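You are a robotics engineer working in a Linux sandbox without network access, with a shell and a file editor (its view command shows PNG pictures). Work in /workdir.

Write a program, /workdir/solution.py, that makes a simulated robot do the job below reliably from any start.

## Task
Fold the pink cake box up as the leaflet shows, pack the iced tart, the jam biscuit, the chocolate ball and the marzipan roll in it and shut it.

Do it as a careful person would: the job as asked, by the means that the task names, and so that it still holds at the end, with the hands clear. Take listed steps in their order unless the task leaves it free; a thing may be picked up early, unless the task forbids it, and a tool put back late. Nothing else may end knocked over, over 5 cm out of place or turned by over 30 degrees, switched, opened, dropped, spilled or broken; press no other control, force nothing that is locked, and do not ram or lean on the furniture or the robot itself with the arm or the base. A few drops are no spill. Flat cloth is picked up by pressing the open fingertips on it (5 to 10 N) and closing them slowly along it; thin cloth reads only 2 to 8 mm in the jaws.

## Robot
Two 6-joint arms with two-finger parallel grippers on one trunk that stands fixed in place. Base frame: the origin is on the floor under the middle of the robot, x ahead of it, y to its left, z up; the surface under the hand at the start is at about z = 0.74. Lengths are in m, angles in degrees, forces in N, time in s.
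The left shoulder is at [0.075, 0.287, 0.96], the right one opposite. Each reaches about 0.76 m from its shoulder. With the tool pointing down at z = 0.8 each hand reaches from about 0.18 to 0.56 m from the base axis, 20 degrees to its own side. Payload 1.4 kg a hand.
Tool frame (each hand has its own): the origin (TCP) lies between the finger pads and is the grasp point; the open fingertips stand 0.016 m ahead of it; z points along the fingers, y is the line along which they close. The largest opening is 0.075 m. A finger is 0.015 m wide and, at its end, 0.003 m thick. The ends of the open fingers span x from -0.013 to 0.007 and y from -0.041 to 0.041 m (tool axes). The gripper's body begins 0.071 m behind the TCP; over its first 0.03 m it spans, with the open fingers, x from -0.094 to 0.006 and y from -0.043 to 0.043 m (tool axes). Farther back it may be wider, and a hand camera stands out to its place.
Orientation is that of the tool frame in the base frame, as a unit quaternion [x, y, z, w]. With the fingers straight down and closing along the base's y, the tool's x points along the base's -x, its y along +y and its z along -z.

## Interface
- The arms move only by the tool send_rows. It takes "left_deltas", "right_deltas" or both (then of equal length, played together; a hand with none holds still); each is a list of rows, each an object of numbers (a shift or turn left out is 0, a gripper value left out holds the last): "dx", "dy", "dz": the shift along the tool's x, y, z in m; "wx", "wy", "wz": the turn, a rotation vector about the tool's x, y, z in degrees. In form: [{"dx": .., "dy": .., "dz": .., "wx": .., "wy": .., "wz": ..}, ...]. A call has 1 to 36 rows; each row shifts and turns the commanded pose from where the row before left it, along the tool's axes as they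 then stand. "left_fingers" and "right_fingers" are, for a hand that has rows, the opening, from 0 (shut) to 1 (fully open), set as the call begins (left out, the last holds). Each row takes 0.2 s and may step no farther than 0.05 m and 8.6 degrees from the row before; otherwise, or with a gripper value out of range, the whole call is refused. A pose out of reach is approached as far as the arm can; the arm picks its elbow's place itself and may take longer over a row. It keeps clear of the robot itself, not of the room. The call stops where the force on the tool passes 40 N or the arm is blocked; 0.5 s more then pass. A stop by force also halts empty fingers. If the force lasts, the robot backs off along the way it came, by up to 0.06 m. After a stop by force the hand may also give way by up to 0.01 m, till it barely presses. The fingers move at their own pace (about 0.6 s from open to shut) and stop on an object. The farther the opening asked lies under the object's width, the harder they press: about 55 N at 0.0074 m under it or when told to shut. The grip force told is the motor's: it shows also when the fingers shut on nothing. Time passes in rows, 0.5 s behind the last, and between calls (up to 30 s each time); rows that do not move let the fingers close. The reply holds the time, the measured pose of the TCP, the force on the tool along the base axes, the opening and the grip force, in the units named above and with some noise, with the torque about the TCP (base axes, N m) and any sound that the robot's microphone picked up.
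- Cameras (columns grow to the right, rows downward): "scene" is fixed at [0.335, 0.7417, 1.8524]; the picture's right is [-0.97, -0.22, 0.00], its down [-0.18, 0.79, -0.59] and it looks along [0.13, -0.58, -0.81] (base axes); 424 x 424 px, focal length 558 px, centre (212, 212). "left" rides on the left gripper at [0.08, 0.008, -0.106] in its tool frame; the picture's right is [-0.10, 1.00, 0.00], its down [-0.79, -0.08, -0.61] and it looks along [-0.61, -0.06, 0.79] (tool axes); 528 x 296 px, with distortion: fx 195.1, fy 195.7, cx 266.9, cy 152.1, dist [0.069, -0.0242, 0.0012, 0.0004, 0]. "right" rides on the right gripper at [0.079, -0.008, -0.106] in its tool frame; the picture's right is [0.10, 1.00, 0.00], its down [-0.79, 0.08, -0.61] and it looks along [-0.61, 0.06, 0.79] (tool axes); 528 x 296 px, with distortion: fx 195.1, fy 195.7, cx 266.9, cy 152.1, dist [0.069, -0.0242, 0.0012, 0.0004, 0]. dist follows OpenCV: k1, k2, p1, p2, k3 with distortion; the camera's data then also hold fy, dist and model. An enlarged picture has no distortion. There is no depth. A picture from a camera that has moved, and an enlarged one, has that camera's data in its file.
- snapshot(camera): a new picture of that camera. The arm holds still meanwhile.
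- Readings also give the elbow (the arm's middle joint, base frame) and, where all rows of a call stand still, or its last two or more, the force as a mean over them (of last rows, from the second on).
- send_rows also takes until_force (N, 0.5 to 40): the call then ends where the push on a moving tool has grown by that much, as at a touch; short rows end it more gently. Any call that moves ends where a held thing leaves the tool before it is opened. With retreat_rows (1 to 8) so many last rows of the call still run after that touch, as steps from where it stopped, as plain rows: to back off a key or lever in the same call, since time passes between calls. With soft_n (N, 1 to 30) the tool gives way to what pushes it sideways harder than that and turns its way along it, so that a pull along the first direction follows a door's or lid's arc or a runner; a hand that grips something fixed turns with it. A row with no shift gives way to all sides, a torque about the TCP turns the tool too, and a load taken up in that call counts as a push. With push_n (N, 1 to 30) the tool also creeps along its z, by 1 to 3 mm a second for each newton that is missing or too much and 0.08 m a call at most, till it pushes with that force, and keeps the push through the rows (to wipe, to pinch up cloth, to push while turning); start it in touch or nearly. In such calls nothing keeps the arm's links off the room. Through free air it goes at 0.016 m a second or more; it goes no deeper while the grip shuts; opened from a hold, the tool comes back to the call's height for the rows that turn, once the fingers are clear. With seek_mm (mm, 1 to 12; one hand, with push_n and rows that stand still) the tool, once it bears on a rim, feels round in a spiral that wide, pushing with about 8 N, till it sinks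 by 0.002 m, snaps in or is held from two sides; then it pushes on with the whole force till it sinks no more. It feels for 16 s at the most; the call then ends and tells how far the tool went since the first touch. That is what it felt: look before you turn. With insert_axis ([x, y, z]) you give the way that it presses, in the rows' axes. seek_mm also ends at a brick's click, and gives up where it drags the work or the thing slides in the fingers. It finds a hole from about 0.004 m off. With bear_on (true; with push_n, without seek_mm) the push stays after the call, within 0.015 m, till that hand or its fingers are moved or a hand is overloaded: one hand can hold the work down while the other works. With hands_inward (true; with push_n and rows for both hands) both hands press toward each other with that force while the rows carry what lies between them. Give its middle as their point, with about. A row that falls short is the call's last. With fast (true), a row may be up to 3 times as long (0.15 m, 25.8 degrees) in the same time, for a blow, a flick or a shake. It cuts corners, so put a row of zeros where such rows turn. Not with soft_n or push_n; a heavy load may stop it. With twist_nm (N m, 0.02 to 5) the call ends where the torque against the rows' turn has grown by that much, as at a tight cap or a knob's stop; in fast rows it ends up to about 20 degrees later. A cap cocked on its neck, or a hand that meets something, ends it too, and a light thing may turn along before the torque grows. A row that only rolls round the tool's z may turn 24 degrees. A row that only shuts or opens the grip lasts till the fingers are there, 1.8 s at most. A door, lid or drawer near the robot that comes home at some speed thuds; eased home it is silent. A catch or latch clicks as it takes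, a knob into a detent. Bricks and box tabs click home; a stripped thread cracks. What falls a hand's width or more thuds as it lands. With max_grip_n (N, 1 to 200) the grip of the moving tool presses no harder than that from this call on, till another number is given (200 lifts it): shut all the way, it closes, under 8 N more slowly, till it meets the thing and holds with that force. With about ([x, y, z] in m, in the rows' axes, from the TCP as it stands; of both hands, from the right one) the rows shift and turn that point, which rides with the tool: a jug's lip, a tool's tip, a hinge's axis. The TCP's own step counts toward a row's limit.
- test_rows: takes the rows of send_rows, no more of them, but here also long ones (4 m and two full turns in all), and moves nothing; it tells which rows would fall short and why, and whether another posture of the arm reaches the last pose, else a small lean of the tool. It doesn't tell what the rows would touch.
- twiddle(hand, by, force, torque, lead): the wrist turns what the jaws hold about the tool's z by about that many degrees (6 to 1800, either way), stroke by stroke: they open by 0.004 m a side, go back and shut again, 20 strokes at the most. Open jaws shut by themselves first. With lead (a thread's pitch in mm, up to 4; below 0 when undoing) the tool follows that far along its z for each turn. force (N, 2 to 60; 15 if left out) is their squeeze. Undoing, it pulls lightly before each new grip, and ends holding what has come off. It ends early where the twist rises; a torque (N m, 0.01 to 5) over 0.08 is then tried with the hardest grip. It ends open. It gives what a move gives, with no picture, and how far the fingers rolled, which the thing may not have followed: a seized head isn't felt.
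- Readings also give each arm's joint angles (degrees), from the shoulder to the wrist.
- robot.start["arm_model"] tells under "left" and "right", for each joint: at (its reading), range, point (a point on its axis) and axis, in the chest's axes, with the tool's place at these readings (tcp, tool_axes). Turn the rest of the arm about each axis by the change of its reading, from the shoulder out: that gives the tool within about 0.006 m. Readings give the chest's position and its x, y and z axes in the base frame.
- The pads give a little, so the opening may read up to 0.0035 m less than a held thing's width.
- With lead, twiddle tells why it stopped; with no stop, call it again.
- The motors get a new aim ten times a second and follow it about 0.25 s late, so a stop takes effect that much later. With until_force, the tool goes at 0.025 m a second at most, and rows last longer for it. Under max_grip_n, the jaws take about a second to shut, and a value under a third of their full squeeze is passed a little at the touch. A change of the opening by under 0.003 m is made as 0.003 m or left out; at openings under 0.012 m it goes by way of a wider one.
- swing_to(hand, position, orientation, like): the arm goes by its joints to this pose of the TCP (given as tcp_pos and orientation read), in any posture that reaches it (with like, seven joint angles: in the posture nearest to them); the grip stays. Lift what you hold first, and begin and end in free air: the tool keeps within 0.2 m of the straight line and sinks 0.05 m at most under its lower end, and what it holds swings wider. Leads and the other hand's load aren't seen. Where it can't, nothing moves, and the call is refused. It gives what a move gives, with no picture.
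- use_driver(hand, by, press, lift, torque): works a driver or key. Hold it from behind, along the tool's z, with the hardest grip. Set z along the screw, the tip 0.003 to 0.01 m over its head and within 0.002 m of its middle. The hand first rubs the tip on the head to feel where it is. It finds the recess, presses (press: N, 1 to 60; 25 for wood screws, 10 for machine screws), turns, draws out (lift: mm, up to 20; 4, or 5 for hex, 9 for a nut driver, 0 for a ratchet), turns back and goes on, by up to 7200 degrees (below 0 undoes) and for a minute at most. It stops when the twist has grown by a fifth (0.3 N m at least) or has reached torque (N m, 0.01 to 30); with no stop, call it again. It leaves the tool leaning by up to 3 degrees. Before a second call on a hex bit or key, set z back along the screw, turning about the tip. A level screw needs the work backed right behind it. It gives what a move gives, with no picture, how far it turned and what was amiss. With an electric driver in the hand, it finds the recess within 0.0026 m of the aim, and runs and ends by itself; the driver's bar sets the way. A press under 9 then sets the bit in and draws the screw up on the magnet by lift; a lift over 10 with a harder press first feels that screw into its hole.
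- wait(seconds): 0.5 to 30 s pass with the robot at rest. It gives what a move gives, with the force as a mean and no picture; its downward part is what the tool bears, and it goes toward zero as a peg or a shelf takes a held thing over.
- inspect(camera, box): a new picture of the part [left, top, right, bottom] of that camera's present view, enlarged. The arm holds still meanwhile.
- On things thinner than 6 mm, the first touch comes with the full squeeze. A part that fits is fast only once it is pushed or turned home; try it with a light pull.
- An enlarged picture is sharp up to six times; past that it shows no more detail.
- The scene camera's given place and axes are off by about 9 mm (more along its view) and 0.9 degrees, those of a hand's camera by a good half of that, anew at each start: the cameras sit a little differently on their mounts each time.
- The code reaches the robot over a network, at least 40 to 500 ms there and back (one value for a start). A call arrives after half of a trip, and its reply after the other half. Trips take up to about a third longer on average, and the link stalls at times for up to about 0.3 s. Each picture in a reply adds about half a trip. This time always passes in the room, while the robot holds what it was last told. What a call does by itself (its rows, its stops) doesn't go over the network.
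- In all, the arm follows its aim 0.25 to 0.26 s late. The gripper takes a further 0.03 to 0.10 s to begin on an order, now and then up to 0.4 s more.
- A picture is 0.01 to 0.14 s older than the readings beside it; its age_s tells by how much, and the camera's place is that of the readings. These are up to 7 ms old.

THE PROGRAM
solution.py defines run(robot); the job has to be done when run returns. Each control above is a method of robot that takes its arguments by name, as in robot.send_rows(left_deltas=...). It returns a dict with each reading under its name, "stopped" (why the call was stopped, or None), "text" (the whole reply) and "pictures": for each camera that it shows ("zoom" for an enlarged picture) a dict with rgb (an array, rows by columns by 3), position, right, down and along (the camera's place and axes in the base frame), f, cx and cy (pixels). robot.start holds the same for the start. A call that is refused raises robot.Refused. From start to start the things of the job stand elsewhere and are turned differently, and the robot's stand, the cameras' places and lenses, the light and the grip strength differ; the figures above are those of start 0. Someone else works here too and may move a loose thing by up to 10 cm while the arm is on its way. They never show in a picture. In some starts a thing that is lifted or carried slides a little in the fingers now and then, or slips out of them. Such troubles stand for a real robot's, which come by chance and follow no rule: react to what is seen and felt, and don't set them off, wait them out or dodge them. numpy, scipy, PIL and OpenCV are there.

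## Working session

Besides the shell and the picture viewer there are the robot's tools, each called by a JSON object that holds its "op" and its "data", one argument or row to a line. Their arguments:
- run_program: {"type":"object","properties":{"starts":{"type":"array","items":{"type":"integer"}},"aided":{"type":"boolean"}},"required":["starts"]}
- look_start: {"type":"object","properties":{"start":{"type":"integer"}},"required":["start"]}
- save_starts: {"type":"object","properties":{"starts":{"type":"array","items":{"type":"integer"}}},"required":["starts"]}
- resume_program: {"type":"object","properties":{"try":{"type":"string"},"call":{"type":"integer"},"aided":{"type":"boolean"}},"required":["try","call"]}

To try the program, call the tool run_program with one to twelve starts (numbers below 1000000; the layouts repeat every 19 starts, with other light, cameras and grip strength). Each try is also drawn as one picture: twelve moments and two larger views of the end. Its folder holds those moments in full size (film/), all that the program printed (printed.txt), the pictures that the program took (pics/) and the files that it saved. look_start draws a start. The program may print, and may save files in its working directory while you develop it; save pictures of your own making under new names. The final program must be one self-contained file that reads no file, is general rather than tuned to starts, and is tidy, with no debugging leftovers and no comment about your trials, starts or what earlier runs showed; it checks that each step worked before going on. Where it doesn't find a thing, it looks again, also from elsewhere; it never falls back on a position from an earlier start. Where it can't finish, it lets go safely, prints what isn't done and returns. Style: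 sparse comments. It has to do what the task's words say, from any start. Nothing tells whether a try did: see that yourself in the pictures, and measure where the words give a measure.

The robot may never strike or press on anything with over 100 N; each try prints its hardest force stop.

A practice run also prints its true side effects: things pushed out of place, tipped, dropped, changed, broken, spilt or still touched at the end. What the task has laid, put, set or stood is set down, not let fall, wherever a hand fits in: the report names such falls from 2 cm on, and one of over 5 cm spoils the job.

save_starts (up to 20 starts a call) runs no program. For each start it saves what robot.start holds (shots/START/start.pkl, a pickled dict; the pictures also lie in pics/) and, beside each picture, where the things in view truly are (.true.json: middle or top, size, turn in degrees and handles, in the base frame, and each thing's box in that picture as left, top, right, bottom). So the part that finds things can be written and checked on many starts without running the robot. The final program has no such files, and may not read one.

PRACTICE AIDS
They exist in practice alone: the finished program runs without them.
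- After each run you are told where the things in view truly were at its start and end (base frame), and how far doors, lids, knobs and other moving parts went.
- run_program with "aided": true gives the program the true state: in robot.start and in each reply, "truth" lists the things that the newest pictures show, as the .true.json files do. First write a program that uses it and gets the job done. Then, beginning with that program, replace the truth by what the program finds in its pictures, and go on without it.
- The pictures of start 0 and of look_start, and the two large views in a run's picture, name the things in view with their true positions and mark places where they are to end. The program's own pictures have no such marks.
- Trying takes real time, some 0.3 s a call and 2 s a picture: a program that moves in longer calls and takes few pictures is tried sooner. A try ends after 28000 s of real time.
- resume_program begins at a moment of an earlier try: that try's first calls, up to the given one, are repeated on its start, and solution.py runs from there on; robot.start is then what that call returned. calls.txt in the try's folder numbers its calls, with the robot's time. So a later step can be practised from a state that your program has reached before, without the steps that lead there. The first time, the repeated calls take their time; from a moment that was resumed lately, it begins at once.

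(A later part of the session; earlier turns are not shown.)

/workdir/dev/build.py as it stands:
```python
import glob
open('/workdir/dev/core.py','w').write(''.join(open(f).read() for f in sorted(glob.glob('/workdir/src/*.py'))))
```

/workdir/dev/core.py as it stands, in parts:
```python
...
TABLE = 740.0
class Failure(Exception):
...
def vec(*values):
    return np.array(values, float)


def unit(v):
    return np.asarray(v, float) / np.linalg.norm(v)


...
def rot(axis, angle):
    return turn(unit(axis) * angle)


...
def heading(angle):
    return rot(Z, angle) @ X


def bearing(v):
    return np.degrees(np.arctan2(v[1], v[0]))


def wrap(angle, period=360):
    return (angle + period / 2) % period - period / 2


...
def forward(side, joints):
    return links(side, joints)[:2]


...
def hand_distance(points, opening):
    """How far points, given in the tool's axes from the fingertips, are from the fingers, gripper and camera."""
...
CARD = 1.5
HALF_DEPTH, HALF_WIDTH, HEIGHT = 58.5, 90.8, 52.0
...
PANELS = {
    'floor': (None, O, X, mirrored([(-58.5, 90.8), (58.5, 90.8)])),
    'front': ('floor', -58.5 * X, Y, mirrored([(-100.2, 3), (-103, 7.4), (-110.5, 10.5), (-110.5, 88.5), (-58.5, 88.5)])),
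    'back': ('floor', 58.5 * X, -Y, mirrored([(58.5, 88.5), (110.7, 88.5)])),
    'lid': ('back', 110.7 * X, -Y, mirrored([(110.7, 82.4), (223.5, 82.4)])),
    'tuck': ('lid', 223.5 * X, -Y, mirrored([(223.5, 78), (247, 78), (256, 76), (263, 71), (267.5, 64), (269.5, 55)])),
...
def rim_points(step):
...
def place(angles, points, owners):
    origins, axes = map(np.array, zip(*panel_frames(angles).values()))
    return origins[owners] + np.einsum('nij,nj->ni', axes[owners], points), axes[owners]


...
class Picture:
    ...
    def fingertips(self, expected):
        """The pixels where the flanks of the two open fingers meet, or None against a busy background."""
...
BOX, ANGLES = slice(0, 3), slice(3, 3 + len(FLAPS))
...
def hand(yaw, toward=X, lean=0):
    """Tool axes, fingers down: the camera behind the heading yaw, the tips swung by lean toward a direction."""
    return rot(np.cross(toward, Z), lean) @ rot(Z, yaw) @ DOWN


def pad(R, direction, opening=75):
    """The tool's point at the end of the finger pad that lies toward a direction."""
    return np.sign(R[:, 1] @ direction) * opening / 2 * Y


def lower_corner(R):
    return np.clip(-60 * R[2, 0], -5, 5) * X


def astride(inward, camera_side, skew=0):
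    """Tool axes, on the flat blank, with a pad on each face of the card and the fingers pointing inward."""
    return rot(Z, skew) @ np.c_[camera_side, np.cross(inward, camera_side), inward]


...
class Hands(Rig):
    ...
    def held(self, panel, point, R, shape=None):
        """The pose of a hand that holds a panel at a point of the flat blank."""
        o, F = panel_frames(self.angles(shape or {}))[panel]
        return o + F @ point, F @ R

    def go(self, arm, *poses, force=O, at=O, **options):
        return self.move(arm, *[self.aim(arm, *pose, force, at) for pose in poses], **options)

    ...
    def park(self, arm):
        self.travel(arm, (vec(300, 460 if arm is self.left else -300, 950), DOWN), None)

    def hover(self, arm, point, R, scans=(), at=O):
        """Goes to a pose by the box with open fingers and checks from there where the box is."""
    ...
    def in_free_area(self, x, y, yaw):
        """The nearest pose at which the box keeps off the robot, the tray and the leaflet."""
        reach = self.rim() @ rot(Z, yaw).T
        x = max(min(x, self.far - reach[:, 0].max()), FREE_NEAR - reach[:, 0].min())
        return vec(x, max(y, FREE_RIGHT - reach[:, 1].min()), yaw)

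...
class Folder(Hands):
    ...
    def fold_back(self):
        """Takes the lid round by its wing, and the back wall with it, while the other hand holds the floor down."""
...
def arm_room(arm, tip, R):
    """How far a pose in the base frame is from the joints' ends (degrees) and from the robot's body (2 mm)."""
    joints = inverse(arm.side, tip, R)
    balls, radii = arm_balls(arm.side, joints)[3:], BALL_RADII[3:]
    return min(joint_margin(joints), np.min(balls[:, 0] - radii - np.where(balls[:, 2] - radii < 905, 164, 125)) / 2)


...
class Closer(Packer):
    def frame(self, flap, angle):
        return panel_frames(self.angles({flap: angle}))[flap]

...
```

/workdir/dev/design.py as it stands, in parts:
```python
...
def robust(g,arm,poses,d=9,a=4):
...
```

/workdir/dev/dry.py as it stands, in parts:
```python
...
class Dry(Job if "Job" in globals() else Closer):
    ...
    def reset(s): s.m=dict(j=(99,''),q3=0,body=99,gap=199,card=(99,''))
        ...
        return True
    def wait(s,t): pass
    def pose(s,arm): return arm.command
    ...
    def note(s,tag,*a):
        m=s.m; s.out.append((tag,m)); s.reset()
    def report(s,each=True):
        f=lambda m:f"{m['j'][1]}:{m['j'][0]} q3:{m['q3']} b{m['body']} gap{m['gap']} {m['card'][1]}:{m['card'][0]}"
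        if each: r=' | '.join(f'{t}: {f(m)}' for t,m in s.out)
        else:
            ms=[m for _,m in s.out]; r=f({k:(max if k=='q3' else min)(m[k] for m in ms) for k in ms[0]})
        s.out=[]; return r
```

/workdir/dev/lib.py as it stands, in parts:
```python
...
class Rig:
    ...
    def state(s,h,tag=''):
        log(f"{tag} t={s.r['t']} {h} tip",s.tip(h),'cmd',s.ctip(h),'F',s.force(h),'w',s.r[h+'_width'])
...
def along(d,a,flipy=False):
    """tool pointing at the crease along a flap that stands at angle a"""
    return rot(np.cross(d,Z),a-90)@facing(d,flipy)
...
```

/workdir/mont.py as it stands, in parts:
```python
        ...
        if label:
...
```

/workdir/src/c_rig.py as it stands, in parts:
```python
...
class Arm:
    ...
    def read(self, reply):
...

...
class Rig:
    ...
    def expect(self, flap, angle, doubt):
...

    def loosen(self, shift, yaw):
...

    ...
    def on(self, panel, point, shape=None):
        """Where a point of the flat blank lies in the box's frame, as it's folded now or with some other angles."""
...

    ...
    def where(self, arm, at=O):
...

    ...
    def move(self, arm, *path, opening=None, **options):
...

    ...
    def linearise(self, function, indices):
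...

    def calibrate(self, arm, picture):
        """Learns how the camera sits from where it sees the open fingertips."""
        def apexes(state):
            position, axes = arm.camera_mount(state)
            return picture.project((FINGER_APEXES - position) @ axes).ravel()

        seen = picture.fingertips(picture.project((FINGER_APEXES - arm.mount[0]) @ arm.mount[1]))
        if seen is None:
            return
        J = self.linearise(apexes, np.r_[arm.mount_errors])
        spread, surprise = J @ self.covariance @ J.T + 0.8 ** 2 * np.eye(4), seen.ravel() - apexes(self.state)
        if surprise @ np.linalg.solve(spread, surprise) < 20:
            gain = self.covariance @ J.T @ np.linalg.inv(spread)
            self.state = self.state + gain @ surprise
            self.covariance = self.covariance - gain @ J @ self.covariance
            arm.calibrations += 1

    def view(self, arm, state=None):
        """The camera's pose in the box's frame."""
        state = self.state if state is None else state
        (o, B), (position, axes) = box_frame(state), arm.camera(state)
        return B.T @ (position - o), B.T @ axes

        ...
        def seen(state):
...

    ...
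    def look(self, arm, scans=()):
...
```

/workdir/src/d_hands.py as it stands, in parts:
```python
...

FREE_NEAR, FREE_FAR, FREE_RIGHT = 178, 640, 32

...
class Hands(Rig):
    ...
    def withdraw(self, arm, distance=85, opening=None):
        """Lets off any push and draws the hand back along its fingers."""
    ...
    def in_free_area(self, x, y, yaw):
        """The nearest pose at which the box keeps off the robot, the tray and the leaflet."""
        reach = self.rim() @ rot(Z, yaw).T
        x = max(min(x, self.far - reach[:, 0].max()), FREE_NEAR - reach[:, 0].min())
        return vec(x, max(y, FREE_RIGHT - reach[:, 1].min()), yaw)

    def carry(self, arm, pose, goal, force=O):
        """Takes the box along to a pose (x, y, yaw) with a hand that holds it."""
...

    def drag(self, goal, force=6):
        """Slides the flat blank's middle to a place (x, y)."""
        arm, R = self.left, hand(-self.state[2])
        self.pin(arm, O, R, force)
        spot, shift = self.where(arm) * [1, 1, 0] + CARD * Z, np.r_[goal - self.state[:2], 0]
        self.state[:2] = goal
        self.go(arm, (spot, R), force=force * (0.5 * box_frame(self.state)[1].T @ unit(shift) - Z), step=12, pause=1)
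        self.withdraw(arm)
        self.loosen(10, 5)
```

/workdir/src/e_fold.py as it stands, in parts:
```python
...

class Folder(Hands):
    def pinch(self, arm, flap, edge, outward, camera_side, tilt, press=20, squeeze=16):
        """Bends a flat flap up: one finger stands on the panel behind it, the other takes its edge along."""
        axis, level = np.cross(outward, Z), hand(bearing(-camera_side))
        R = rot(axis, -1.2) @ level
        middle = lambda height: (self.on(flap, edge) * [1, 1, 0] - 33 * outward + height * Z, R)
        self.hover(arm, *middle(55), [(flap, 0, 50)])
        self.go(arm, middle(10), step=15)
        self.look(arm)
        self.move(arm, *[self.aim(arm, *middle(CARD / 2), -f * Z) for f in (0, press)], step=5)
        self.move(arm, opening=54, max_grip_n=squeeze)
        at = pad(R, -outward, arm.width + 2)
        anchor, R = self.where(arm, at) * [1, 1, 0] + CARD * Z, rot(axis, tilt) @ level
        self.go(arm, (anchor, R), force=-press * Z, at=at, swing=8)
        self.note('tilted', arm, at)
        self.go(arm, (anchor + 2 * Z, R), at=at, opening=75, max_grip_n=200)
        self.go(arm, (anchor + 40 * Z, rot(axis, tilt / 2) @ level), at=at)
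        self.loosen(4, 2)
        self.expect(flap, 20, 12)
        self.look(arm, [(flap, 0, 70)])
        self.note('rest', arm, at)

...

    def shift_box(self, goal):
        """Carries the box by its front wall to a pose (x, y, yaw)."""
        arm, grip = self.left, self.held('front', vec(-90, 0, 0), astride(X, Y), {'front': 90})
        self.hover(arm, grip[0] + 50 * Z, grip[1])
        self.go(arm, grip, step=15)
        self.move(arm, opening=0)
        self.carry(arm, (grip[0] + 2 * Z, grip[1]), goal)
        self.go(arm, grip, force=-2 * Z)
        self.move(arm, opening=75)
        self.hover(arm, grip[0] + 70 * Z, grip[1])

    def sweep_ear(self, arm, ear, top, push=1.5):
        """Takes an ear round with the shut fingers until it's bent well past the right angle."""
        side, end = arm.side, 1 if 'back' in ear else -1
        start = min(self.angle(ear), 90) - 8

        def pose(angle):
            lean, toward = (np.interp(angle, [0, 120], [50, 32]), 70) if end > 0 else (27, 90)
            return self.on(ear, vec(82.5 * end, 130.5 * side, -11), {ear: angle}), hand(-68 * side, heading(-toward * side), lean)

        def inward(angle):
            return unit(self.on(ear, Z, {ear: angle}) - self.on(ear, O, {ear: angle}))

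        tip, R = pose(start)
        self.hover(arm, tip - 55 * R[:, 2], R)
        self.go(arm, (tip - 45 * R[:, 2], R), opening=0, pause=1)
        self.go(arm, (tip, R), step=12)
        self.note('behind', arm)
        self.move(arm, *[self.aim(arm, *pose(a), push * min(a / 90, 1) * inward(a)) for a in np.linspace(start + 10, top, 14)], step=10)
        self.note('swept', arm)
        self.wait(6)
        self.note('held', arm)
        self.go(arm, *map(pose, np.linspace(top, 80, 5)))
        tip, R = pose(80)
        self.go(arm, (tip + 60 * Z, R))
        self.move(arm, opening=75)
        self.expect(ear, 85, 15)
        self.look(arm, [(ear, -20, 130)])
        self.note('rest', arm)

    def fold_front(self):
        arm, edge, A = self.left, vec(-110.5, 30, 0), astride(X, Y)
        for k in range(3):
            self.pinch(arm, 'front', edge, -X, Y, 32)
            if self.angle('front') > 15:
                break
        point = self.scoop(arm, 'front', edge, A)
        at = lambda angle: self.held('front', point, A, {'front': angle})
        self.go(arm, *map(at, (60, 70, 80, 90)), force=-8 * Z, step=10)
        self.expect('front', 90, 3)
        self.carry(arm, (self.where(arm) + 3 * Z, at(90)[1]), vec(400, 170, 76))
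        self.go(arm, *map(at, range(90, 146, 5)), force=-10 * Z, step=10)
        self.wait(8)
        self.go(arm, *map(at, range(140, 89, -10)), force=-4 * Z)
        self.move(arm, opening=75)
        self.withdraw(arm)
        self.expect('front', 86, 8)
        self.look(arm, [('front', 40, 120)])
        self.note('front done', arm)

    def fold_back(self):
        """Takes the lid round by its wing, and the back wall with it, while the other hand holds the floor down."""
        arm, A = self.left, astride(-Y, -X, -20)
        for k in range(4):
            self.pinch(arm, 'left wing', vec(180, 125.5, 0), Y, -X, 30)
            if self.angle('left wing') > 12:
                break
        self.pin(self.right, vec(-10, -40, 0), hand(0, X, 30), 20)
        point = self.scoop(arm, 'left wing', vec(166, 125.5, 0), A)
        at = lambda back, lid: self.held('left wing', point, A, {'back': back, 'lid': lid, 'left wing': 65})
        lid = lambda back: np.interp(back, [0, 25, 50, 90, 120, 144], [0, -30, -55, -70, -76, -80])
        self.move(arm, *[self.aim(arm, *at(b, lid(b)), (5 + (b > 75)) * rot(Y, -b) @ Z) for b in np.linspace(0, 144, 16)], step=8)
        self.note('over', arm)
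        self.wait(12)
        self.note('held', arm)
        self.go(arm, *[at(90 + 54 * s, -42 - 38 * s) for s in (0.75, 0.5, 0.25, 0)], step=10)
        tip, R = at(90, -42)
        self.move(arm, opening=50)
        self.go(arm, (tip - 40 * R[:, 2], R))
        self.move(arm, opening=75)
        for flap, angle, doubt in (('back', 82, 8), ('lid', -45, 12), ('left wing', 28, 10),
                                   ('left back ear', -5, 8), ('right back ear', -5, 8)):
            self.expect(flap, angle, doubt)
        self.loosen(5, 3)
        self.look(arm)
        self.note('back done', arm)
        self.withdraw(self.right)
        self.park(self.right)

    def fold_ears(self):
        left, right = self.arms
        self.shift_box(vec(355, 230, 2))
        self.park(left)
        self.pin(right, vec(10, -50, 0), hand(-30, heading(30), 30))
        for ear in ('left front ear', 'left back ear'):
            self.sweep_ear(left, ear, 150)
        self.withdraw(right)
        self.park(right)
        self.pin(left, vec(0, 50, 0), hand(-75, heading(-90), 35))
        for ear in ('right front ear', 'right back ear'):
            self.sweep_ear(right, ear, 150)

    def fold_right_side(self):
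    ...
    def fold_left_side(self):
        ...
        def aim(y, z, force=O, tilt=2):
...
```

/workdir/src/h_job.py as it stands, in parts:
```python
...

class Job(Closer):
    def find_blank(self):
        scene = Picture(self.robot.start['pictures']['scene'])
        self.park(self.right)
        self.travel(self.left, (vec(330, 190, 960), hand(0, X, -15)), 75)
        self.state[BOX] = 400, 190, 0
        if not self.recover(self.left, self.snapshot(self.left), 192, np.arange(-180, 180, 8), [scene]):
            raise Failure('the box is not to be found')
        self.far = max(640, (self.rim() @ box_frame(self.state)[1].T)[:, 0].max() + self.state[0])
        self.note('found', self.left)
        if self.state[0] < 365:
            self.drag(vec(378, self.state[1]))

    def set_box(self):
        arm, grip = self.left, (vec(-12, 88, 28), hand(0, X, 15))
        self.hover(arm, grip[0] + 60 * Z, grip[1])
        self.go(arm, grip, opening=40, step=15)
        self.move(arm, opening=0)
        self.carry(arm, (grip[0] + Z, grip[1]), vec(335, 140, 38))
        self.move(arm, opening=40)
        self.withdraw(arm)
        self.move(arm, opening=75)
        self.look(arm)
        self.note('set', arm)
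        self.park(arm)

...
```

```bash
cd /workdir; cut -c1-200 runs/032_start0/log.txt | tail -14; grep -h "behind\|swept" runs/03[3-9]_start0/log.txt | head -8 | cut -c1-200; sed -n 80,95p runs/058_start0/calls.txt | cut -c1-200; ls runs/058_start0/pics | tail -24 | tr '\n' ' '
```

```text
125 198s done l [ 67.1 109.3 126.3] f [-2.2  4.5  8.2] w75 | front=85(84) back=79(79) lid=-40(-41) lbe=-10(-8) lw=36(36) rbe=-10(-9) | [407 169  81]  [405 172  82]
136 221s moved l [-62.7  -3.3  99.7] f [-0.8 -0.8  2.4] w75 | front=86(84) back=76(78) lid=-42(-40) rbe=-10(-9) | [360 229   2]  [360 235   3]
== ck posed call 136 t 221.1
144 236s pin r [ 15.4 -56.9  -2.3] f [  0.5   0.7 -12.1] w0 | front=86(84) back=75(77) lid=-42(-40) rbe=-10(-10) | [360 229   2]  [359 232   3]
== ck pin call 144 t 236.4
149 243s behind l [-78.1 132.6  22.2] f [ 0.1 -0.8  0.7] w0 | front=86(85) back=75(77) rbe=-10(-10) | [360 229   2]  [356 233   3]
151 247s swept l [-42.4  58.9  23. ] f [-0.1 -0.7  2.7] w0 | front=82(85) back=75(77) lfe=147(-0) rbe=-10(-10) | [360 229   2]  [356 233   3]
153 254s held l [-42.5  58.9  23.1] f [-0.1 -0.7  2.6] w0 | front=82(85) back=75(77) lfe=148(-0) rbe=-10(-10) | [360 229   2]  [356 233   3]
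157 259s rest l [-24.3 108.7  82.1] f [-0.3 -0.3  4. ] w75 | front=82(85) back=75(77) lfe=87(55) rbe=-10(-10) | [360 229   2]  [356 232   3]
162 265s behind l [ 85.3 131.2  18. ] f [ 0.3 -1.3 -0.2] w0 | back=75(76) lbe=-10(-9) lw=35(35) rbe=-10(-10) | [360 229   2]  [357 232   3]
164 269s swept l [41.3 59.2 30.7] f [-0.3 -0.7  2.1] w0 | front=82(85) back=69(76) lfe=87(54) lbe=146(-9) lw=35(35) rbe=-10(-10) | [360 229   2]  [357 232   3]
166 276s held l [41.2 59.2 30.6] f [-0.4 -0.7  2.2] w0 | front=82(85) back=69(76) lfe=87(54) lbe=146(-9) rbe=-10(-10) | [360 229   2]  [357 232   3]
170 281s rest l [ 24.8 107.   88.5] f [-1.   0.1  3.5] w75 | front=82(84) back=69(76) lfe=87(70) lbe=86(78) lw=35(35) rbe=-10(-10) | [360 229   2]  [357 232   3]
== ck ears call 171 t 280.9
191 313s behind l [-10.9 181.7  72.1] f [-0.1 -1.   0.3] w50 | front=82(84) back=68(76) lt=37(0) li=6(0) rbe=-9(-10) | [360 229   2]  [357 231   3]
193 316s behind l [-12.  183.6  72.1] f [-0.2 -0.8  0.4] w50 | front=82(84) back=67(76) lo=6(0) lt=32(0) rbe=-8(-10) | [360 229   2]  [357 231   3]
194 326s behind l [ -9.6 162.6  72.4] f [-0.1 -1.  -0.1] w74 | front=82(84) back=70(76) lo=45(34) lt=23(46) li=4(7) rbe=-9(-10) | [360 234   2]  [357 231   3]
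194 326s behind l [-11.9 182.5  64.2] f [-0.  -0.7  0.8] w48 | front=82(84) back=70(76) lo=45(34) lt=23(46) li=4(7) lfe=87(86) rbe=-9(-10) | [360 234   2]  [357 231   3]
185 302s behind r [ -73.2 -131.4   22.4] f [ 0.   0.5 -0.9] w0 | front=82(84) back=69(68) lfe=87(86) lbe=86(86) rfe=4(-0) | [361 229   1]  [356 231   3]
187 307s swept r [-33.5 -54.6  27.8] f [-0.4  0.3 -0.5] w0 | front=82(84) back=69(68) lfe=87(86) lbe=86(86) rfe=144(-0) | [361 229   1]  [356 231   3]
198 324s behind r [  93.1 -127.9   11.2] f [0.1 0.2 0. ] w0 | front=81(84) back=69(68) lfe=87(86) lbe=86(86) rbe=-10(-10) | [361 229   1]  [356 229   2]
200 330s swept r [ 51.9 -56.4  35.7] f [ 0.4  0.8 -0.4] w0 | front=81(84) back=64(68) lfe=87(86) lbe=86(86) rfe=85(86) rbe=149(-10) | [361 229   1]  [356 229   2]
80 165.8 s send_rows
81 168.5 s send_rows
82 171.9 s send_rows
83 172.0 s snapshot
84 173.8 s send_rows
85 175.2 s send_rows
86 175.4 s snapshot
87 179.4 s send_rows
88 179.5 s snapshot
89 186.3 s wait
90 186.5 s snapshot
91 188.2 s send_rows
92 189.5 s send_rows
93 191.2 s send_rows
94 191.3 s snapshot
95 195.3 s send_rows
073_left.json 073_left.png 079_left.json 079_left.png 084_left.json 084_left.png 092_left.json 092_left.png 096_right.json 096_right.png 103_left.json 103_left.png 107_left.json 107_left.png 109_left.json 109_left.png 112_left.json 112_left.png 116_left.json 116_left.png 118_left.json 118_left.png 119_zoom.json 119_zoom.png 
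```

```bash
cd /workdir; python3 mont.py m.png 2 1.2 runs/058_start0/pics/{107,109,116}_left.png runs/058_start0/pics/119_zoom.png
```

```text
(no output)
```

View /workdir/m.png

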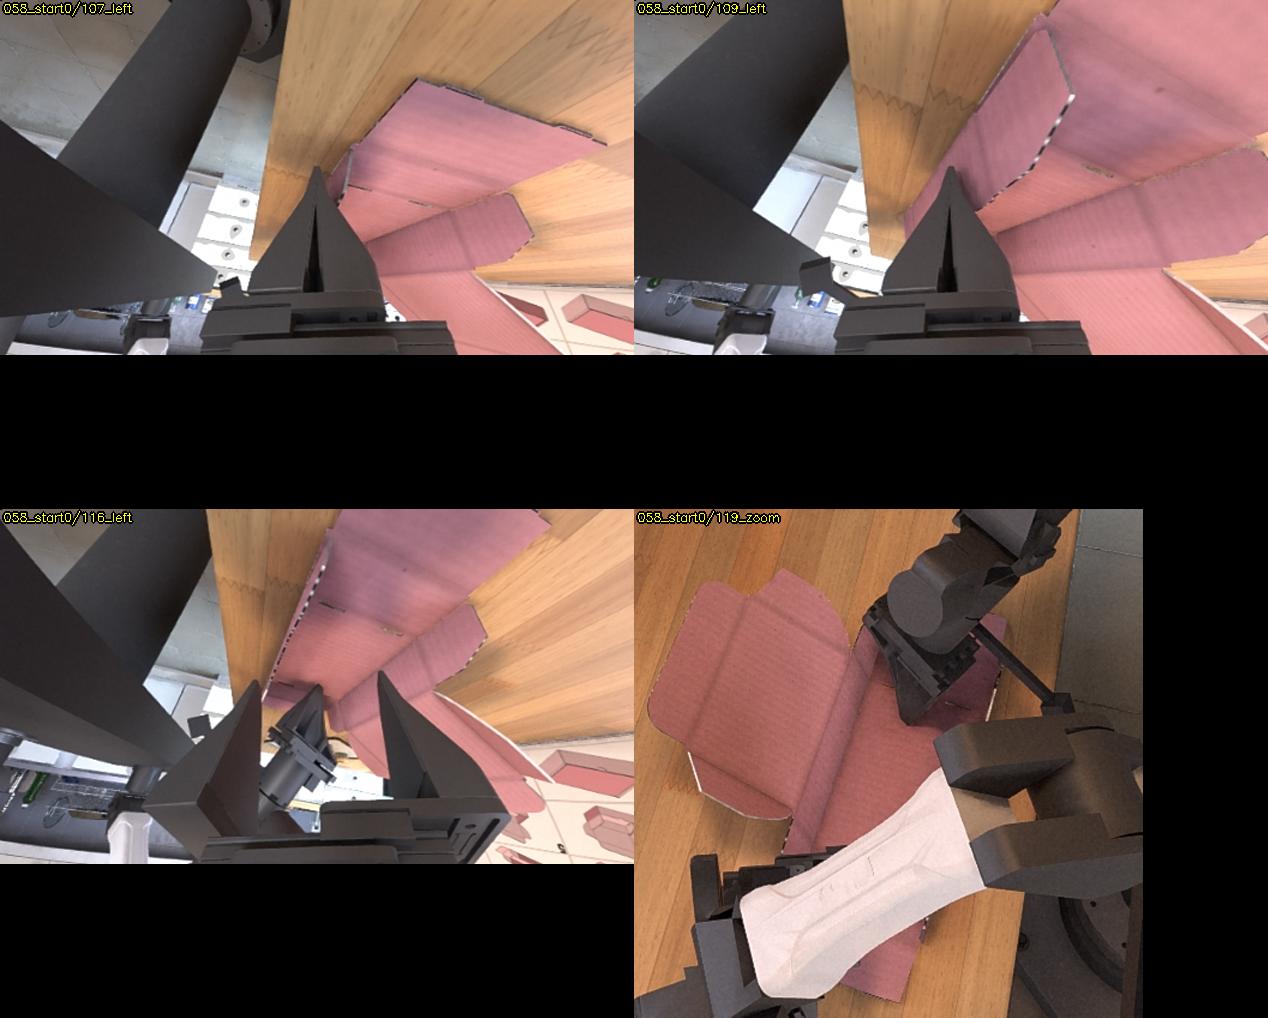

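```bash
cd /workdir; python3 - <<'EOF'
p='src/e_fold.py'; s=open(p).read()
a=s.index('    def pinch('); b=s.index('    def shift_box(')
s=s[:a]+'''    def pinch(self, arm, flap, edge, outward, camera_side, press=18, squeeze=16, tilt=31):
        """Bends a flat flap up: one finger stands on the panel behind it, the other takes its edge along."""
        axis, level = np.cross(outward, Z), hand(bearing(-camera_side))
        R = rot(axis, -1.2) @ level
        middle = lambda height: (self.on(flap, edge, {flap: 0}) * [1, 1, 0] - 33 * outward + height * Z, R)
        self.hover(arm, *middle(60), [(flap, 0, 60)])
        self.go(arm, middle(10), step=15)
        self.look(arm)
        self.go(arm, middle(CARD / 2), force=-5 * Z, step=5, pause=1)
        self.feel_table(arm, O, CARD / 2)
        self.go(arm, middle(CARD / 2), force=-press * Z, step=5)
        self.move(arm, opening=54, max_grip_n=squeeze)
        at = pad(R, -outward, arm.width + 2)
        anchor, R = self.where(arm, at) * [1, 1, 0] + CARD * Z, rot(axis, tilt) @ level
        self.go(arm, (anchor, R), force=-press * Z, at=at, swing=8)
        self.note('tilted', arm, at)
        self.go(arm, (anchor + 2 * Z, R), at=at, opening=75, max_grip_n=200)
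        self.go(arm, (anchor + 45 * Z, rot(axis, tilt / 2) @ level), at=at)
        self.loosen(4, 2)
        self.expect(flap, self.angle(flap) + 14, 12)
        self.look(arm, [(flap, 0, 70)])
        self.note('rest', arm, at)

    def lift_flap(self, flap, edge, outward, camera_side, enough):
        for _ in range(8):
            self.pinch(self.left, flap, edge, outward, camera_side)
            if self.angle(flap) > enough:
                return
        raise Failure(f'the {flap} does not come off the table')

    def scoop(self, arm, flap, edge, A, opening=44):
        """Slides a finger under a flap that stands off the table and grips it; returns the point held."""
        angle = np.clip(self.angle(flap) + 28, 50, 90)
        R = self.held(flap, edge, A, {flap: angle})[1]
        outward = np.cross(Z, PANELS[flap][2]) * -1
        at = pad(R, outward, opening) + lower_corner(R)
        self.hover(arm, self.on(flap, edge) + 15 * outward + 35 * Z, R, at=at)
        overlap = min(22, (self.on(flap, edge)[2] - 4.5) / -R[2, 2])
        under = self.on(flap, edge) + overlap * R[:, 2]
        self.go(arm, (under + 16 * outward + 10 * Z, R), at=at, opening=opening, step=15)
        self.go(arm, (under + 16 * outward, R), (under - 2 * outward, R), at=at, step=6)
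        self.note('under', arm, at)
        point = edge + overlap * A[:, 2]
        self.go(arm, self.held(flap, point, A, {flap: angle}), opening=0, step=12, pause=1)
        self.expect(flap, angle, 5)
        self.loosen(4, 2)
        self.note(f'gripped {overlap:.0f} {arm.width:.2f}', arm)
        return point

'''+s[b:]
s=s.replace("np.cross(Z, PANELS[flap][2]) * -1","np.cross(Z, PANELS[flap][2])")
s=s.replace('''        for k in range(3):
            self.pinch(arm, 'front', edge, -X, Y, 32)
            if self.angle('front') > 15:
                break
''','''        self.lift_flap('front', edge, -X, Y, 34)
''')
s=s.replace('''        for k in range(4):
            self.pinch(arm, 'left wing', vec(180, 125.5, 0), Y, -X, 30)
            if self.angle('left wing') > 12:
                break
''','''        self.lift_flap('left wing', vec(180, 125.5, 0), Y, -X, 20)
''')
open(p,'w').write(s)
p='src/c_rig.py'; s=open(p).read()
s=s.replace('''    def calibrate(self, arm, picture):''','''    def update(self, function, indices, value, doubt, gate):
        """Corrects the estimate by a measured value of a function of it, unless that is too far off."""
        J = self.linearise(function, indices)
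        spread, surprise = J @ self.covariance @ J.T + doubt ** 2 * np.eye(len(J)), value - function(self.state)
        if surprise @ np.linalg.solve(spread, surprise) > gate:
            return False
        gain = self.covariance @ J.T @ np.linalg.inv(spread)
        self.state = self.state + gain @ surprise
        self.covariance = self.covariance - gain @ J @ self.covariance
        return True

    def feel_table(self, arm, at, height):
        """Learns from a light touch at a known height."""
        def level(state):
            tip, R = forward(arm.side, arm.joints + state[arm.offsets])
            return (tip + R @ at)[2:] - TABLE

        self.note(f'touch {level(self.state)[0] - height:.1f}')
        self.update(level, np.r_[arm.offsets], height, 1, 30)

    def calibrate(self, arm, picture):''')
a=s.index("        if seen is None:\n            return\n"); b=s.index("    def view(self")
s=s[:a]+'''        if seen is not None:
            arm.calibrations += self.update(apexes, np.r_[arm.mount_errors], seen.ravel(), 0.8, 20)

'''+s[b:]
open(p,'w').write(s)
EOF
python3 dev/build.py; cd dev; sed -i 's/    def wait(s,t): pass/    def wait(s,t): pass\n    def feel_table(s,*a): pass/' dry.py
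cat > d6.py <<'EOF'
from dry import *
import sys
for P in [(360,250,0),(365,300,0),(365,200,0),(370,260,-20),(385,290,-35),(400,290,-50),(380,250,20),(400,250,35),(410,240,45),(420,240,60)]:
    g=Dry(*P); L=g.left; g.park(g.right); g.park(L); g.reset(); g.skip=['front','lfe','rfe']
    edge,A=vec(-110.5,30,0),astride(X,Y)
    try:
        g.pinch(L,'front',edge,-X,Y); a=g.report(False)
        g.expect('front',38,1); g.scoop(L,'front',edge,A)
        print(P,g.in_free_area(*P),a,'||',g.report(False))
    except Exception as e: print(P,e)
EOF
python3 d6.py
```

```text
(360, 250, 0) [360. 250.   0.] lJ4:16 q3:146 b45 gap199 table:48 || lJ3:6 q3:169 b0 gap199 table:62
(365, 300, 0) [365. 300.   0.] lJ4:17 q3:147 b50 gap199 table:48 || lJ3:4 q3:171 b5 gap199 table:62
(365, 200, 0) [365.  229.2   0. ] lJ4:16 q3:140 b50 gap199 table:48 || lJ3:14 q3:161 b5 gap199 table:62
(370, 260, -20) [366.7 260.  -20. ] lJ6:14 q3:145 b46 gap199 table:48 || lJ3:6 q3:169 b4 gap199 table:62
(385, 290, -35) [383.8 290.  -35. ] lJ6:-13 q3:140 b65 gap199 table:48 || lJ6:-27 q3:156 b28 gap199 table:62
(400, 290, -50) [400. 290. -50.] lJ6:-31 q3:133 b81 gap199 table:48 || lJ6:-47 q3:142 b60 gap199 table:62
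(380, 250, 20) [366.7 250.   20. ] lJ4:16 q3:137 b68 gap199 table:48 || lJ3:21 q3:154 b22 gap199 table:62
(400, 250, 35) [383.8 250.   35. ] lJ4:16 q3:127 b82 gap199 table:48 || lJ4:33 q3:139 b33 gap199 table:62
(410, 240, 45) [403.8 240.   45. ] lJ4:16 q3:120 b82 gap199 table:48 || lJ4:34 q3:127 b44 gap199 table:62
(420, 240, 60) [420. 240.  60.] lJ4:16 q3:111 b83 gap199 table:48 || lJ4:36 q3:111 b66 gap199 table:62
```

```bash
cd /workdir/dev; cat > d6.py <<'EOF'
from dry import *
import sys
for P in [(400,170,76),(400,170,66),(400,170,86),(385,170,76),(415,170,76),(400,190,76),(400,190,70)]:
    g=Dry(*P); L=g.left; g.park(g.right); g.park(L); g.reset(); g.skip=['front','lfe','rfe']
    edge,A=vec(-110.5,30,0),astride(X,Y)
    g.pinch(L,'front',edge,-X,Y); a=g.report(False)
    g.expect('front',38,1); pt=g.scoop(L,'front',edge,A); b=g.report(False)
    g.go(L,*[g.held('front',pt,A,{'front':k}) for k in range(60,156,5)]); g.note('x'); c=g.report(False)
    print(P,g.in_free_area(*P),a,'||',b,'||',c)
    g.expect('front',86,1); g.skip=['lw']; g.park(L); g.reset()
    g.lift_flap=lambda *k:(g.pinch(L,*k[:4]),g.expect('left wing',26,1))
    g.fold_back(); print('     ',g.report())
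EOF
python3 d6.py
```

```text
(400, 170, 76) [400. 170.  76.] lJ4:15 q3:107 b84 gap199 table:48 || lJ4:19 q3:102 b71 gap166 table:62 || lJ4:26 q3:106 b72 gap188 table:1
      tilted: lJ4:17 q3:122 b80 gap199 table:48 | rest: lJ4:16 q3:101 b99 gap199 table:50 | under: rJ4:17 q3:138 b50 gap78 table:15 | gripped 20 1.00: lJ3:40 q3:135 b66 gap148 table:17 | over: lJ6:20 q3:150 b35 gap34 table:23 | held: :99 q3:0 b99 gap199 :99 | back done: lJ3:25 q3:150 b38 gap34 lfe:73
(400, 170, 66) [400. 170.  66.] lJ4:15 q3:106 b80 gap199 table:48 || lJ4:27 q3:102 b54 gap165 table:62 || lJ4:15 q3:104 b56 gap186 table:1
      tilted: lJ4:12 q3:111 b84 gap199 table:48 | rest: lJ4:11 q3:90 b99 gap199 table:50 | under: rJ4:17 q3:122 b82 gap78 table:15 | gripped 20 1.00: lJ5:47 q3:119 b97 gap148 table:17 | over: lJ3:22 q3:152 b23 gap35 table:23 | held: :99 q3:0 b99 gap199 :99 | back done: lJ3:23 q3:152 b29 gap34 lfe:73
(400, 170, 86) [400. 170.  86.] lJ4:15 q3:111 b84 gap199 table:48 || lJ4:11 q3:102 b93 gap176 table:62 || lJ4:17 q3:112 b93 gap192 table:1
      tilted: lJ4:17 q3:134 b78 gap199 table:48 | rest: lJ4:21 q3:113 b99 gap199 table:50 | under: rJ3:5 q3:153 b19 gap78 table:15 | gripped 20 1.00: lJ3:24 q3:151 b38 gap148 table:17 | over: lJ6:0 q3:153 b52 gap32 table:23 | held: :99 q3:0 b99 gap199 :99 | back done: lJ6:6 q3:147 b46 gap34 lfe:73
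(385, 170, 76) [385. 170.  76.] lJ4:15 q3:112 b72 gap199 table:48 || lJ4:20 q3:106 b56 gap161 table:62 || lJ5:26 q3:111 b57 gap184 table:1
      tilted: lJ4:17 q3:126 b79 gap199 table:48 | rest: lJ4:19 q3:106 b99 gap199 table:50 | under: rJ4:17 q3:140 b35 gap78 table:15 | gripped 20 1.00: lJ3:37 q3:138 b51 gap148 table:17 | over: lJ6:16 q3:153 b20 gap34 table:23 | held: :99 q3:0 b99 gap199 :99 | back done: lJ3:23 q3:152 b23 gap34 lfe:73
(415, 170, 76) [415. 170.  76.] lJ4:15 q3:103 b84 gap199 table:48 || lJ4:17 q3:98 b86 gap172 table:62 || lJ4:24 q3:102 b87 gap194 table:1
      tilted: lJ4:14 q3:119 b81 gap199 table:48 | rest: lJ4:13 q3:97 b99 gap199 table:50 | under: rJ3:9 q3:136 b65 gap78 table:15 | gripped 20 1.00: lJ3:42 q3:133 b81 gap148 table:17 | over: lJ6:24 q3:147 b50 gap34 table:23 | held: :99 q3:0 b99 gap199 :99 | back done: lJ3:28 q3:147 b53 gap34 lfe:73
(400, 190, 76) [400. 190.  76.] lJ4:15 q3:108 b83 gap199 table:48 || lJ4:22 q3:104 b71 gap187 table:62 || lJ5:28 q3:107 b72 gap199 table:1
      tilted: lJ4:17 q3:120 b80 gap199 table:48 | rest: lJ4:16 q3:100 b99 gap199 table:50 | under: rJ3:5 q3:134 b50 gap78 table:15 | gripped 20 1.00: lJ3:44 q3:131 b66 gap148 table:17 | over: lJ3:23 q3:151 b35 gap34 table:23 | held: :99 q3:0 b99 gap199 :99 | back done: lJ3:24 q3:151 b38 gap34 lfe:73
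(400, 190, 70) [400. 190.  70.] lJ4:15 q3:108 b82 gap199 table:48 || lJ4:27 q3:104 b60 gap186 table:62 || lJ4:17 q3:106 b62 gap199 table:1
      tilted: lJ4:14 q3:113 b82 gap199 table:48 | rest: lJ4:13 q3:93 b99 gap199 table:50 | under: rJ3:13 q3:124 b68 gap78 table:15 | gripped 20 1.00: lJ5:47 q3:122 b84 gap148 table:17 | over: lJ3:21 q3:153 b27 gap34 table:23 | held: :99 q3:0 b99 gap199 :99 | back done: lJ3:22 q3:153 b32 gap34 lfe:73/workdir/dev/core.py:735: RuntimeWarning: divide by zero encountered in scalar divide
  force *= min(1, 132 / np.linalg.norm(pressed - touch))
```

```bash
cd /workdir/dev; cat > d7.py <<'EOF'
from dry import *
g=Dry(355,230,2,front=86,back=75,lid=-40,lw=35)
print([ (a,int(np.ptp((place(np.zeros(len(FLAPS)),RIM,RIM_OWNER)[0]@rot(Z,a).T)[:,0]))) for a in range(-60,91,15)])
fine,_,own=rim_points(1.5)
gx,gy=np.mgrid[-110:110:2,-143:143:2].reshape(2,-1)
def earpts(ear):
    ol=np.float32(PANELS[ear][3]); i=list(PANELS).index(ear)
    return np.r_[fine[own==i],[(x,y,0) for x,y in zip(gx,gy) if cv2.pointPolygonTest(ol,(float(x),float(y)),False)>0]]
ear='left front ear'; E=earpts(ear)
def contact(angle,R,h,y):
    o,F=g.frame(ear,angle); P=o+E@F.T
    for b in np.arange(-30,6,0.5):
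        tip=o+F@vec(-58.5-h,y,b); d=hand_distance((P-tip)@R,0)
        if d.min()<0.75: k=d.argmin(); return f'b{b:.0f} z{-58.5-E[k,0]:.0f} r{E[k,1]-88.5:.0f}'
    return 'miss'
for yaw,to,lean in [(-68,-90,27),(-90,-90,40),(-90,-60,40),(-100,-65,40),(-105,-70,45),(-90,-45,30),(-110,-60,35),(-120,-75,40)]:
    R=hand(yaw,heading(to),lean); out=[]
    for arm in g.arms:
        Rr=hand(yaw*arm.side,heading(to*arm.side),lean); tip=vec(-72,130*arm.side,18)
        out.append(robust(g,arm,[(tip,Rr),(tip-55*Rr[:,2],Rr)]))
    print(yaw,to,lean,out,[contact(a,R,18,y) for a,y in((0,130),(0,125),(10,128),(25,128))])
EOF
python3 d7.py
```

```text
[(-60, 407), (-45, 412), (-30, 415), (-15, 408), (0, 380), (15, 408), (30, 415), (45, 412), (60, 407), (75, 408), (90, 394)]
-68 -90 27 ['J6:14 q3:141 b31', 'J4:58 q3:107 b42'] ['b-24 z48 r24', 'b-24 z49 r19', 'b-27 z48 r27', 'b-27 z46 r33']
-90 -90 40 ['J6:-22 q3:139 b20', 'J3:49 q3:126 b32'] ['b-10 z34 r54', 'b-12 z34 r54', 'b-12 z48 r30', 'b-14 z46 r32']
-90 -60 40 ['J6:-30 q3:160 b-25', 'J3:42 q3:133 b-16'] ['b-4 z24 r54', 'b-4 z32 r54', 'b-4 z48 r25', 'b-8 z48 r27']
-100 -65 40 ['J6:-41 q3:157 b-31', 'J3:41 q3:134 b-21'] ['b-5 z26 r54', 'b-6 z33 r54', 'b-4 z16 r46', 'b-4 z44 r26']
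-105 -70 45 ['J6:-52 q3:152 b-35', 'J3:35 q3:140 b-24'] ['b-6 z24 r54', 'b-6 z32 r54', 'b-4 z16 r46', 'b-3 z24 r34']
-90 -45 30 ['J6:-15 q3:168 b-22', 'J3:57 q3:118 b-16'] ['b-3 z18 r48', 'b-3 z20 r44', 'b-6 z49 r16', 'b-12 z49 r18']
-110 -60 35 ['J6:-47 q3:163 b-41', 'J3:46 q3:129 b-32'] ['b-6 z32 r54', 'b-6 z36 r50', 'b-4 z18 r46', 'b-3 z22 r34']
-120 -75 40 ['J6:-62 q3:152 b-37', 'J3:40 q3:135 b-25'] ['b-8 z30 r54', 'b-9 z36 r51', 'b-6 z32 r54', 'b-4 z18 r46']
```

```bash
cd /workdir/dev; python3 - <<'EOF'
s=open('d7.py').read()
a=s.index('for yaw,to,lean in')
s=s[:a].replace("print([ (a","0 and print([ (a")+'''
pinR=(vec(10,-50,0),hand(-30,heading(30),30)); pinL=(vec(0,50,0),hand(-75,heading(-90),35))
BL={g.left:arm_room(g,g.right,[pinR])[2],g.right:arm_room(g,g.left,[pinL])[2]}
for yaw,to,lean in [(90,0,0),(90,0,10),(90,-45,15),(90,-70,25),(100,-45,15),(105,-60,20),(110,-75,25),(100,-90,20),(80,-45,15),(120,-70,20)]:
    R=hand(yaw,heading(to),lean); out=[]
    for arm in g.arms:
        Rr=hand(yaw*arm.side,heading(to*arm.side),lean); tip=vec(-72,130*arm.side,18); end=vec(-30,58*arm.side,20)
        out.append(robust(g,arm,[(tip,Rr),(tip-55*Rr[:,2],Rr),(end,Rr)])+f' gap{gap(arm_room(g,arm,[(tip,Rr),(end,Rr)])[2],BL[arm]):.0f}')
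    print(yaw,to,lean,out,[contact(a,R,18,y) for a,y in((0,130),(0,125),(10,128),(25,128),(90,128),(150,128))])
'''
open('d7.py','w').write(s)
EOF
python3 d7.py
```

```text
90 0 0 ['J6:26 q3:148 b17 gap29', 'J6:-35 q3:95 b31 gap5'] ['b-14 z45 r35', 'b-14 z48 r30', 'b-14 z45 r35', 'b-14 z43 r39', 'b-8 z37 r49', 'b-10 z42 r41']
90 0 10 ['J3:17 q3:158 b-6 gap44', 'J6:-39 q3:103 b7 gap10'] ['b-8 z45 r35', 'b-8 z48 r30', 'b-10 z46 r33', 'b-10 z44 r36', 'b-8 z39 r46', 'b-15 z43 r39']
90 -45 15 ['J3:21 q3:154 b-9 gap54', 'J6:-37 q3:116 b7 gap27'] ['b-7 z42 r40', 'b-8 z45 r35', 'b-8 z43 r39', 'b-8 z42 r40', 'b-8 z20 r42', 'b-14 z46 r33']
90 -70 25 ['J3:29 q3:146 b-5 gap74', 'J6:-34 q3:131 b12 gap53'] ['b-8 z40 r44', 'b-8 z42 r40', 'b-7 z41 r42', 'b-6 z38 r42', 'b-6 z22 r40', 'b-10 z48 r28']
100 -45 15 ['J3:20 q3:155 b-21 gap45', 'J6:-48 q3:117 b-6 gap25'] ['b-8 z42 r40', 'b-8 z44 r36', 'b-8 z42 r40', 'b-8 z38 r40', 'b-8 z20 r38', 'b-13 z44 r37']
105 -60 20 ['J6:22 q3:152 b-25 gap55', 'J6:-52 q3:126 b-10 gap40'] ['b-8 z40 r44', 'b-9 z42 r40', 'b-8 z40 r42', 'b-7 z40 r44', 'b-8 z20 r38', 'b-11 z48 r30']
110 -75 25 ['J6:22 q3:148 b-23 gap68', 'J6:-55 q3:132 b-8 gap58'] ['b-10 z39 r46', 'b-10 z40 r44', 'b-9 z39 r46', 'b-7 z30 r42', 'b-7 z22 r40', 'b-8 z48 r30']
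100 -90 20 ['J6:30 q3:141 b0 gap54', 'J6:-43 q3:121 b17 gap46'] ['b-12 z40 r44', 'b-14 z42 r40', 'b-12 z40 r44', 'b-10 z39 r46', 'b-7 z22 r38', 'b-6 z44 r36']
80 -45 15 ['J3:23 q3:152 b5 gap62', 'J6:-26 q3:115 b17 gap33'] ['b-8 z34 r54', 'b-9 z34 r54', 'b-6 z44 r37', 'b-7 z43 r39', 'b-8 z20 r40', 'b-14 z47 r31']
120 -70 20 ['J6:8 q3:151 b-31 gap59', 'J6:-61 q3:126 b-17 gap54'] ['b-10 z39 r46', 'b-11 z41 r42', 'b-10 z39 r46', 'b-8 z32 r44', 'b-8 z22 r40', 'b-12 z50 r0']
```

```bash
cd /workdir; python3 - <<'EOF'
p='src/e_fold.py'; s=open(p).read()
a=s.index('    def sweep_ear('); b=s.index('    def fold_front(')
s=s[:a]+'''    def sweep_ear(self, arm, ear, top=150, push=1.5):
        """Takes an ear round with the shut fingers until it's bent well past the right angle."""
        side, end = arm.side, 1 if 'back' in ear else -1
        start = min(self.angle(ear), 90) - 8
        first, last = vec(*SWEEPS[ear][0]), vec(*SWEEPS[ear][1])

        def pose(angle):
            *axes, height = first + (last - first) * np.clip((angle - 20) / 90, 0, 1)
            return self.on(ear, vec((HALF_DEPTH + height) * end, 130.5 * side, -11), {ear: angle}), \\
                hand(axes[0], heading(axes[1]), axes[2])

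        def inward(angle):
            return unit(self.on(ear, Z, {ear: angle}) - self.on(ear, O, {ear: angle}))

        tip, R = pose(start)
        self.hover(arm, tip - 60 * R[:, 2], R)
        self.go(arm, (tip - 50 * R[:, 2], R), opening=0, pause=1)
        self.go(arm, (tip, R), step=12)
        self.note('behind', arm)
        self.move(arm, *[self.aim(arm, *pose(a), push * min(a / 90, 1) * inward(a)) for a in np.linspace(start + 10, top, 14)], step=10)
        self.note('swept', arm)
        self.wait(6)
        self.note('held', arm)
        self.go(arm, *map(pose, np.linspace(top, 80, 5)))
        tip, R = pose(80)
        self.go(arm, (tip + 60 * Z, R))
        self.expect(ear, 85, 15)
        self.hover(arm, vec(-30 * end - 20, 105 * side, 100), hand(-40 * side, heading(-50 * side), 15), [(ear, -10, 100)])
        self.note('rest', arm)
        if self.angle(ear) < 45:
            return False
        self.expect(ear, 86, 2)
        return True

    def fold_ear(self, arm, ear):
        if not any(self.sweep_ear(arm, ear) for _ in range(3)):
            raise Failure(f'the {ear} does not fold in')

'''+s[b:]
s=s.replace('''class Folder(Hands):''','''# For each ear, as its sweep begins and ends: the hand's heading, where it leans and how far, and the tips' height.
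SWEEPS = {
    'left front ear': ((80, -40, 22, 18), (75, -80, 22, 22)),
    'left back ear': ((-68, -70, 50, 24), (-68, -70, 32, 24)),
    'right front ear': ((100, 65, 38, 18), (68, 90, 27, 24)),
    'right back ear': ((68, 70, 50, 24), (68, 70, 32, 24)),
}


class Folder(Hands):''')
s=s.replace("self.sweep_ear(left, ear, 150)","self.fold_ear(left, ear)").replace("self.sweep_ear(right, ear, 150)","self.fold_ear(right, ear)")
s=s.replace("self.shift_box(vec(355, 230, 2))","self.shift_box(self.EARS)").replace("class Folder(Hands):","class Folder(Hands):\n    EARS = vec(355, 230, 2)\n")
s=s.replace('''        self.go(arm, *map(at, (60, 70, 80, 90)), force=-8 * Z, step=10)
        self.expect('front', 90, 3)
        self.carry(arm, (self.where(arm) + 3 * Z, at(90)[1]), vec(400, 170, 76))
        self.go(arm, *map(at, range(90, 146, 5)), force=-10 * Z, step=10)
''','''        self.go(arm, *map(at, np.linspace(self.angle('front'), 145, 16)), force=-10 * Z, step=10)
        self.note('over', arm)
''')
open(p,'w').write(s)
p='src/d_hands.py'; s=open(p).read()
a=s.index('    def drag(')
s=s[:a]+'''    def drag(self, goal):
        """Slides the flat blank toward a pose (x, y, yaw) under the two open fingertips."""
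        arm, swing = self.left, np.clip(wrap(goal[2] - self.state[2]), -130, 130)
        R = hand(-self.state[2] - swing / 2 - 15)
        self.hover(arm, 70 * Z, R)
        self.go(arm, (12 * Z, R), step=15)
        self.go(arm, (CARD * Z, R), force=-6 * Z, step=5, pause=1)
        self.feel_table(arm, O, CARD)
        self.carry(arm, (CARD * Z, R), vec(*goal[:2], self.state[2] + swing), -6 * Z)
        self.note('dragged', arm)
        self.withdraw(arm)
        self.state[2] = wrap(self.state[2])
        self.loosen(10, 5)
        self.hover(arm, 110 * Z, hand(-self.state[2]))
'''
s=s.replace("min(x, self.far - reach","min(x, FREE_FAR - reach").replace("178, 640, 32","185, 612, 32")
s=s.replace("force *= min(1, 132 / np.linalg.norm(pressed - touch))","force *= 132 / max(132, np.linalg.norm(pressed - touch))")
open(p,'w').write(s)
p='src/h_job.py'; s=open(p).read()
a=s.index("        self.far = "); b=s.index("    def set_box")
s=s[:a]+'''        self.note('found', self.left)
        for _ in range(4):
            if np.all(np.abs(self.state[BOX] - FLAT_POSE) < [18, 18, 6]):
                return
            self.drag(FLAT_POSE)
            self.note('set', self.left)
        raise Failure('the blank does not slide into place')

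'''+s[b:]
s=s.replace("class Job(Closer):","FLAT_POSE = vec(403, 174, 74)\n\n\nclass Job(Closer):")
open(p,'w').write(s)
EOF
python3 dev/build.py; cd dev; cat > d8.py <<'EOF'
from dry import *
import sys
for P in [(355,230,2),(372,230,2),(388,230,2)]:
    g=Dry(*P,front=86,back=75,lid=-40,lw=35); L,R=g.arms; g.park(R); g.park(L); g.reset(); g.shift_box=lambda p:None
    g.skip=['lfe','lbe','rfe','rbe']
    g.fold_ears(); o=g.out; print(P)
    for k in range(4): g.out=o[4*k:4*k+4]; print('   ',g.report())
    g.skip=['ro','rt','ri','lo','lt','li','lbe','rfe','rbe','lfe']; g.lock_side=lambda a:(g.go(a,(vec(-12,86*a.side,5),hand(0,X,15))),g.note('lock'),[g.expect(f'{a.name} {p}',90,1) for p in('outer','top','inner')])
    g.fold_right_side(); print('  R',g.report(False)); g.fold_left_side(); print('  L',g.report(False))
EOF
python3 d8.py
```

```text
(355, 230, 2)
    behind: lJ4:15 q3:149 b10 gap108 lid:19 | swept: lJ3:27 q3:148 b35 gap74 front:15 | held: :99 q3:0 b99 gap199 :99 | rest: lJ4:27 q3:133 b88 gap57 front:15
    behind: lJ4:11 q3:118 b99 gap58 lw:6 | swept: lJ6:21 q3:128 b99 gap61 lw:11 | held: :99 q3:0 b99 gap199 :99 | rest: lJ4:27 q3:134 b74 gap61 lw:15
    behind: lJ4:13 q3:132 b-6 gap58 front:18 | swept: rJ3:32 q3:121 b16 gap13 front:15 | held: :99 q3:0 b99 gap199 :99 | rest: rJ3:7 q3:89 b99 gap13 front:15
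    behind: rJ3:7 q3:109 b99 gap74 rw:7 | swept: rJ3:32 q3:103 b99 gap21 rw:12 | held: :99 q3:0 b99 gap199 :99 | rest: rJ3:16 q3:92 b87 gap21 back:23
  R rJ4:5 q3:152 b47 gap44 rw:1
  L lJ4:11 q3:155 b-2 gap22 lw:-19
(372, 230, 2)
    behind: lJ4:15 q3:147 b27 gap108 lid:19 | swept: lJ3:30 q3:145 b52 gap74 front:15 | held: :99 q3:0 b99 gap199 :99 | rest: lJ4:27 q3:129 b99 gap59 front:15
    behind: lJ4:11 q3:114 b99 gap59 lw:6 | swept: lJ6:23 q3:123 b99 gap61 lw:11 | held: :99 q3:0 b99 gap199 :99 | rest: lJ4:27 q3:130 b91 gap61 lw:15
    behind: lJ4:12 q3:128 b11 gap58 front:18 | swept: rJ3:27 q3:118 b33 gap13 front:15 | held: :99 q3:0 b99 gap199 :99 | rest: rJ3:-1 q3:85 b99 gap13 front:15
    behind: rJ3:2 q3:104 b99 gap75 rw:7 | swept: rJ3:26 q3:99 b99 gap21 rw:12 | held: :99 q3:0 b99 gap199 :99 | rest: rJ3:10 q3:87 b99 gap21 back:23
  R rJ4:5 q3:148 b64 gap44 rw:1
  L lJ4:10 q3:152 b15 gap24 lw:-19
(388, 230, 2)
    behind: lJ4:16 q3:144 b43 gap108 lid:19 | swept: lJ3:33 q3:142 b68 gap74 front:15 | held: :99 q3:0 b99 gap199 :99 | rest: lJ4:27 q3:125 b99 gap60 front:15
    behind: lJ4:10 q3:110 b99 gap60 lw:6 | swept: lJ6:24 q3:119 b99 gap61 lw:11 | held: :99 q3:0 b99 gap199 :99 | rest: lJ4:27 q3:127 b99 gap61 lw:15
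    behind: lJ4:12 q3:125 b27 gap58 front:18 | swept: rJ3:20 q3:116 b49 gap13 front:15 | held: :99 q3:0 b99 gap199 :99 | rest: rR:-22 q3:81 b99 gap13 front:15
    behind: rJ3:-18 q3:100 b99 gap76 rw:7 | swept: rJ3:19 q3:95 b99 gap21 rw:12 | held: :99 q3:0 b99 gap199 :99 | rest: rJ3:7 q3:83 b99 gap21 back:23
  R rJ3:-7 q3:144 b80 gap44 rw:1
  L lJ4:8 q3:149 b31 gap26 lw:-19
```

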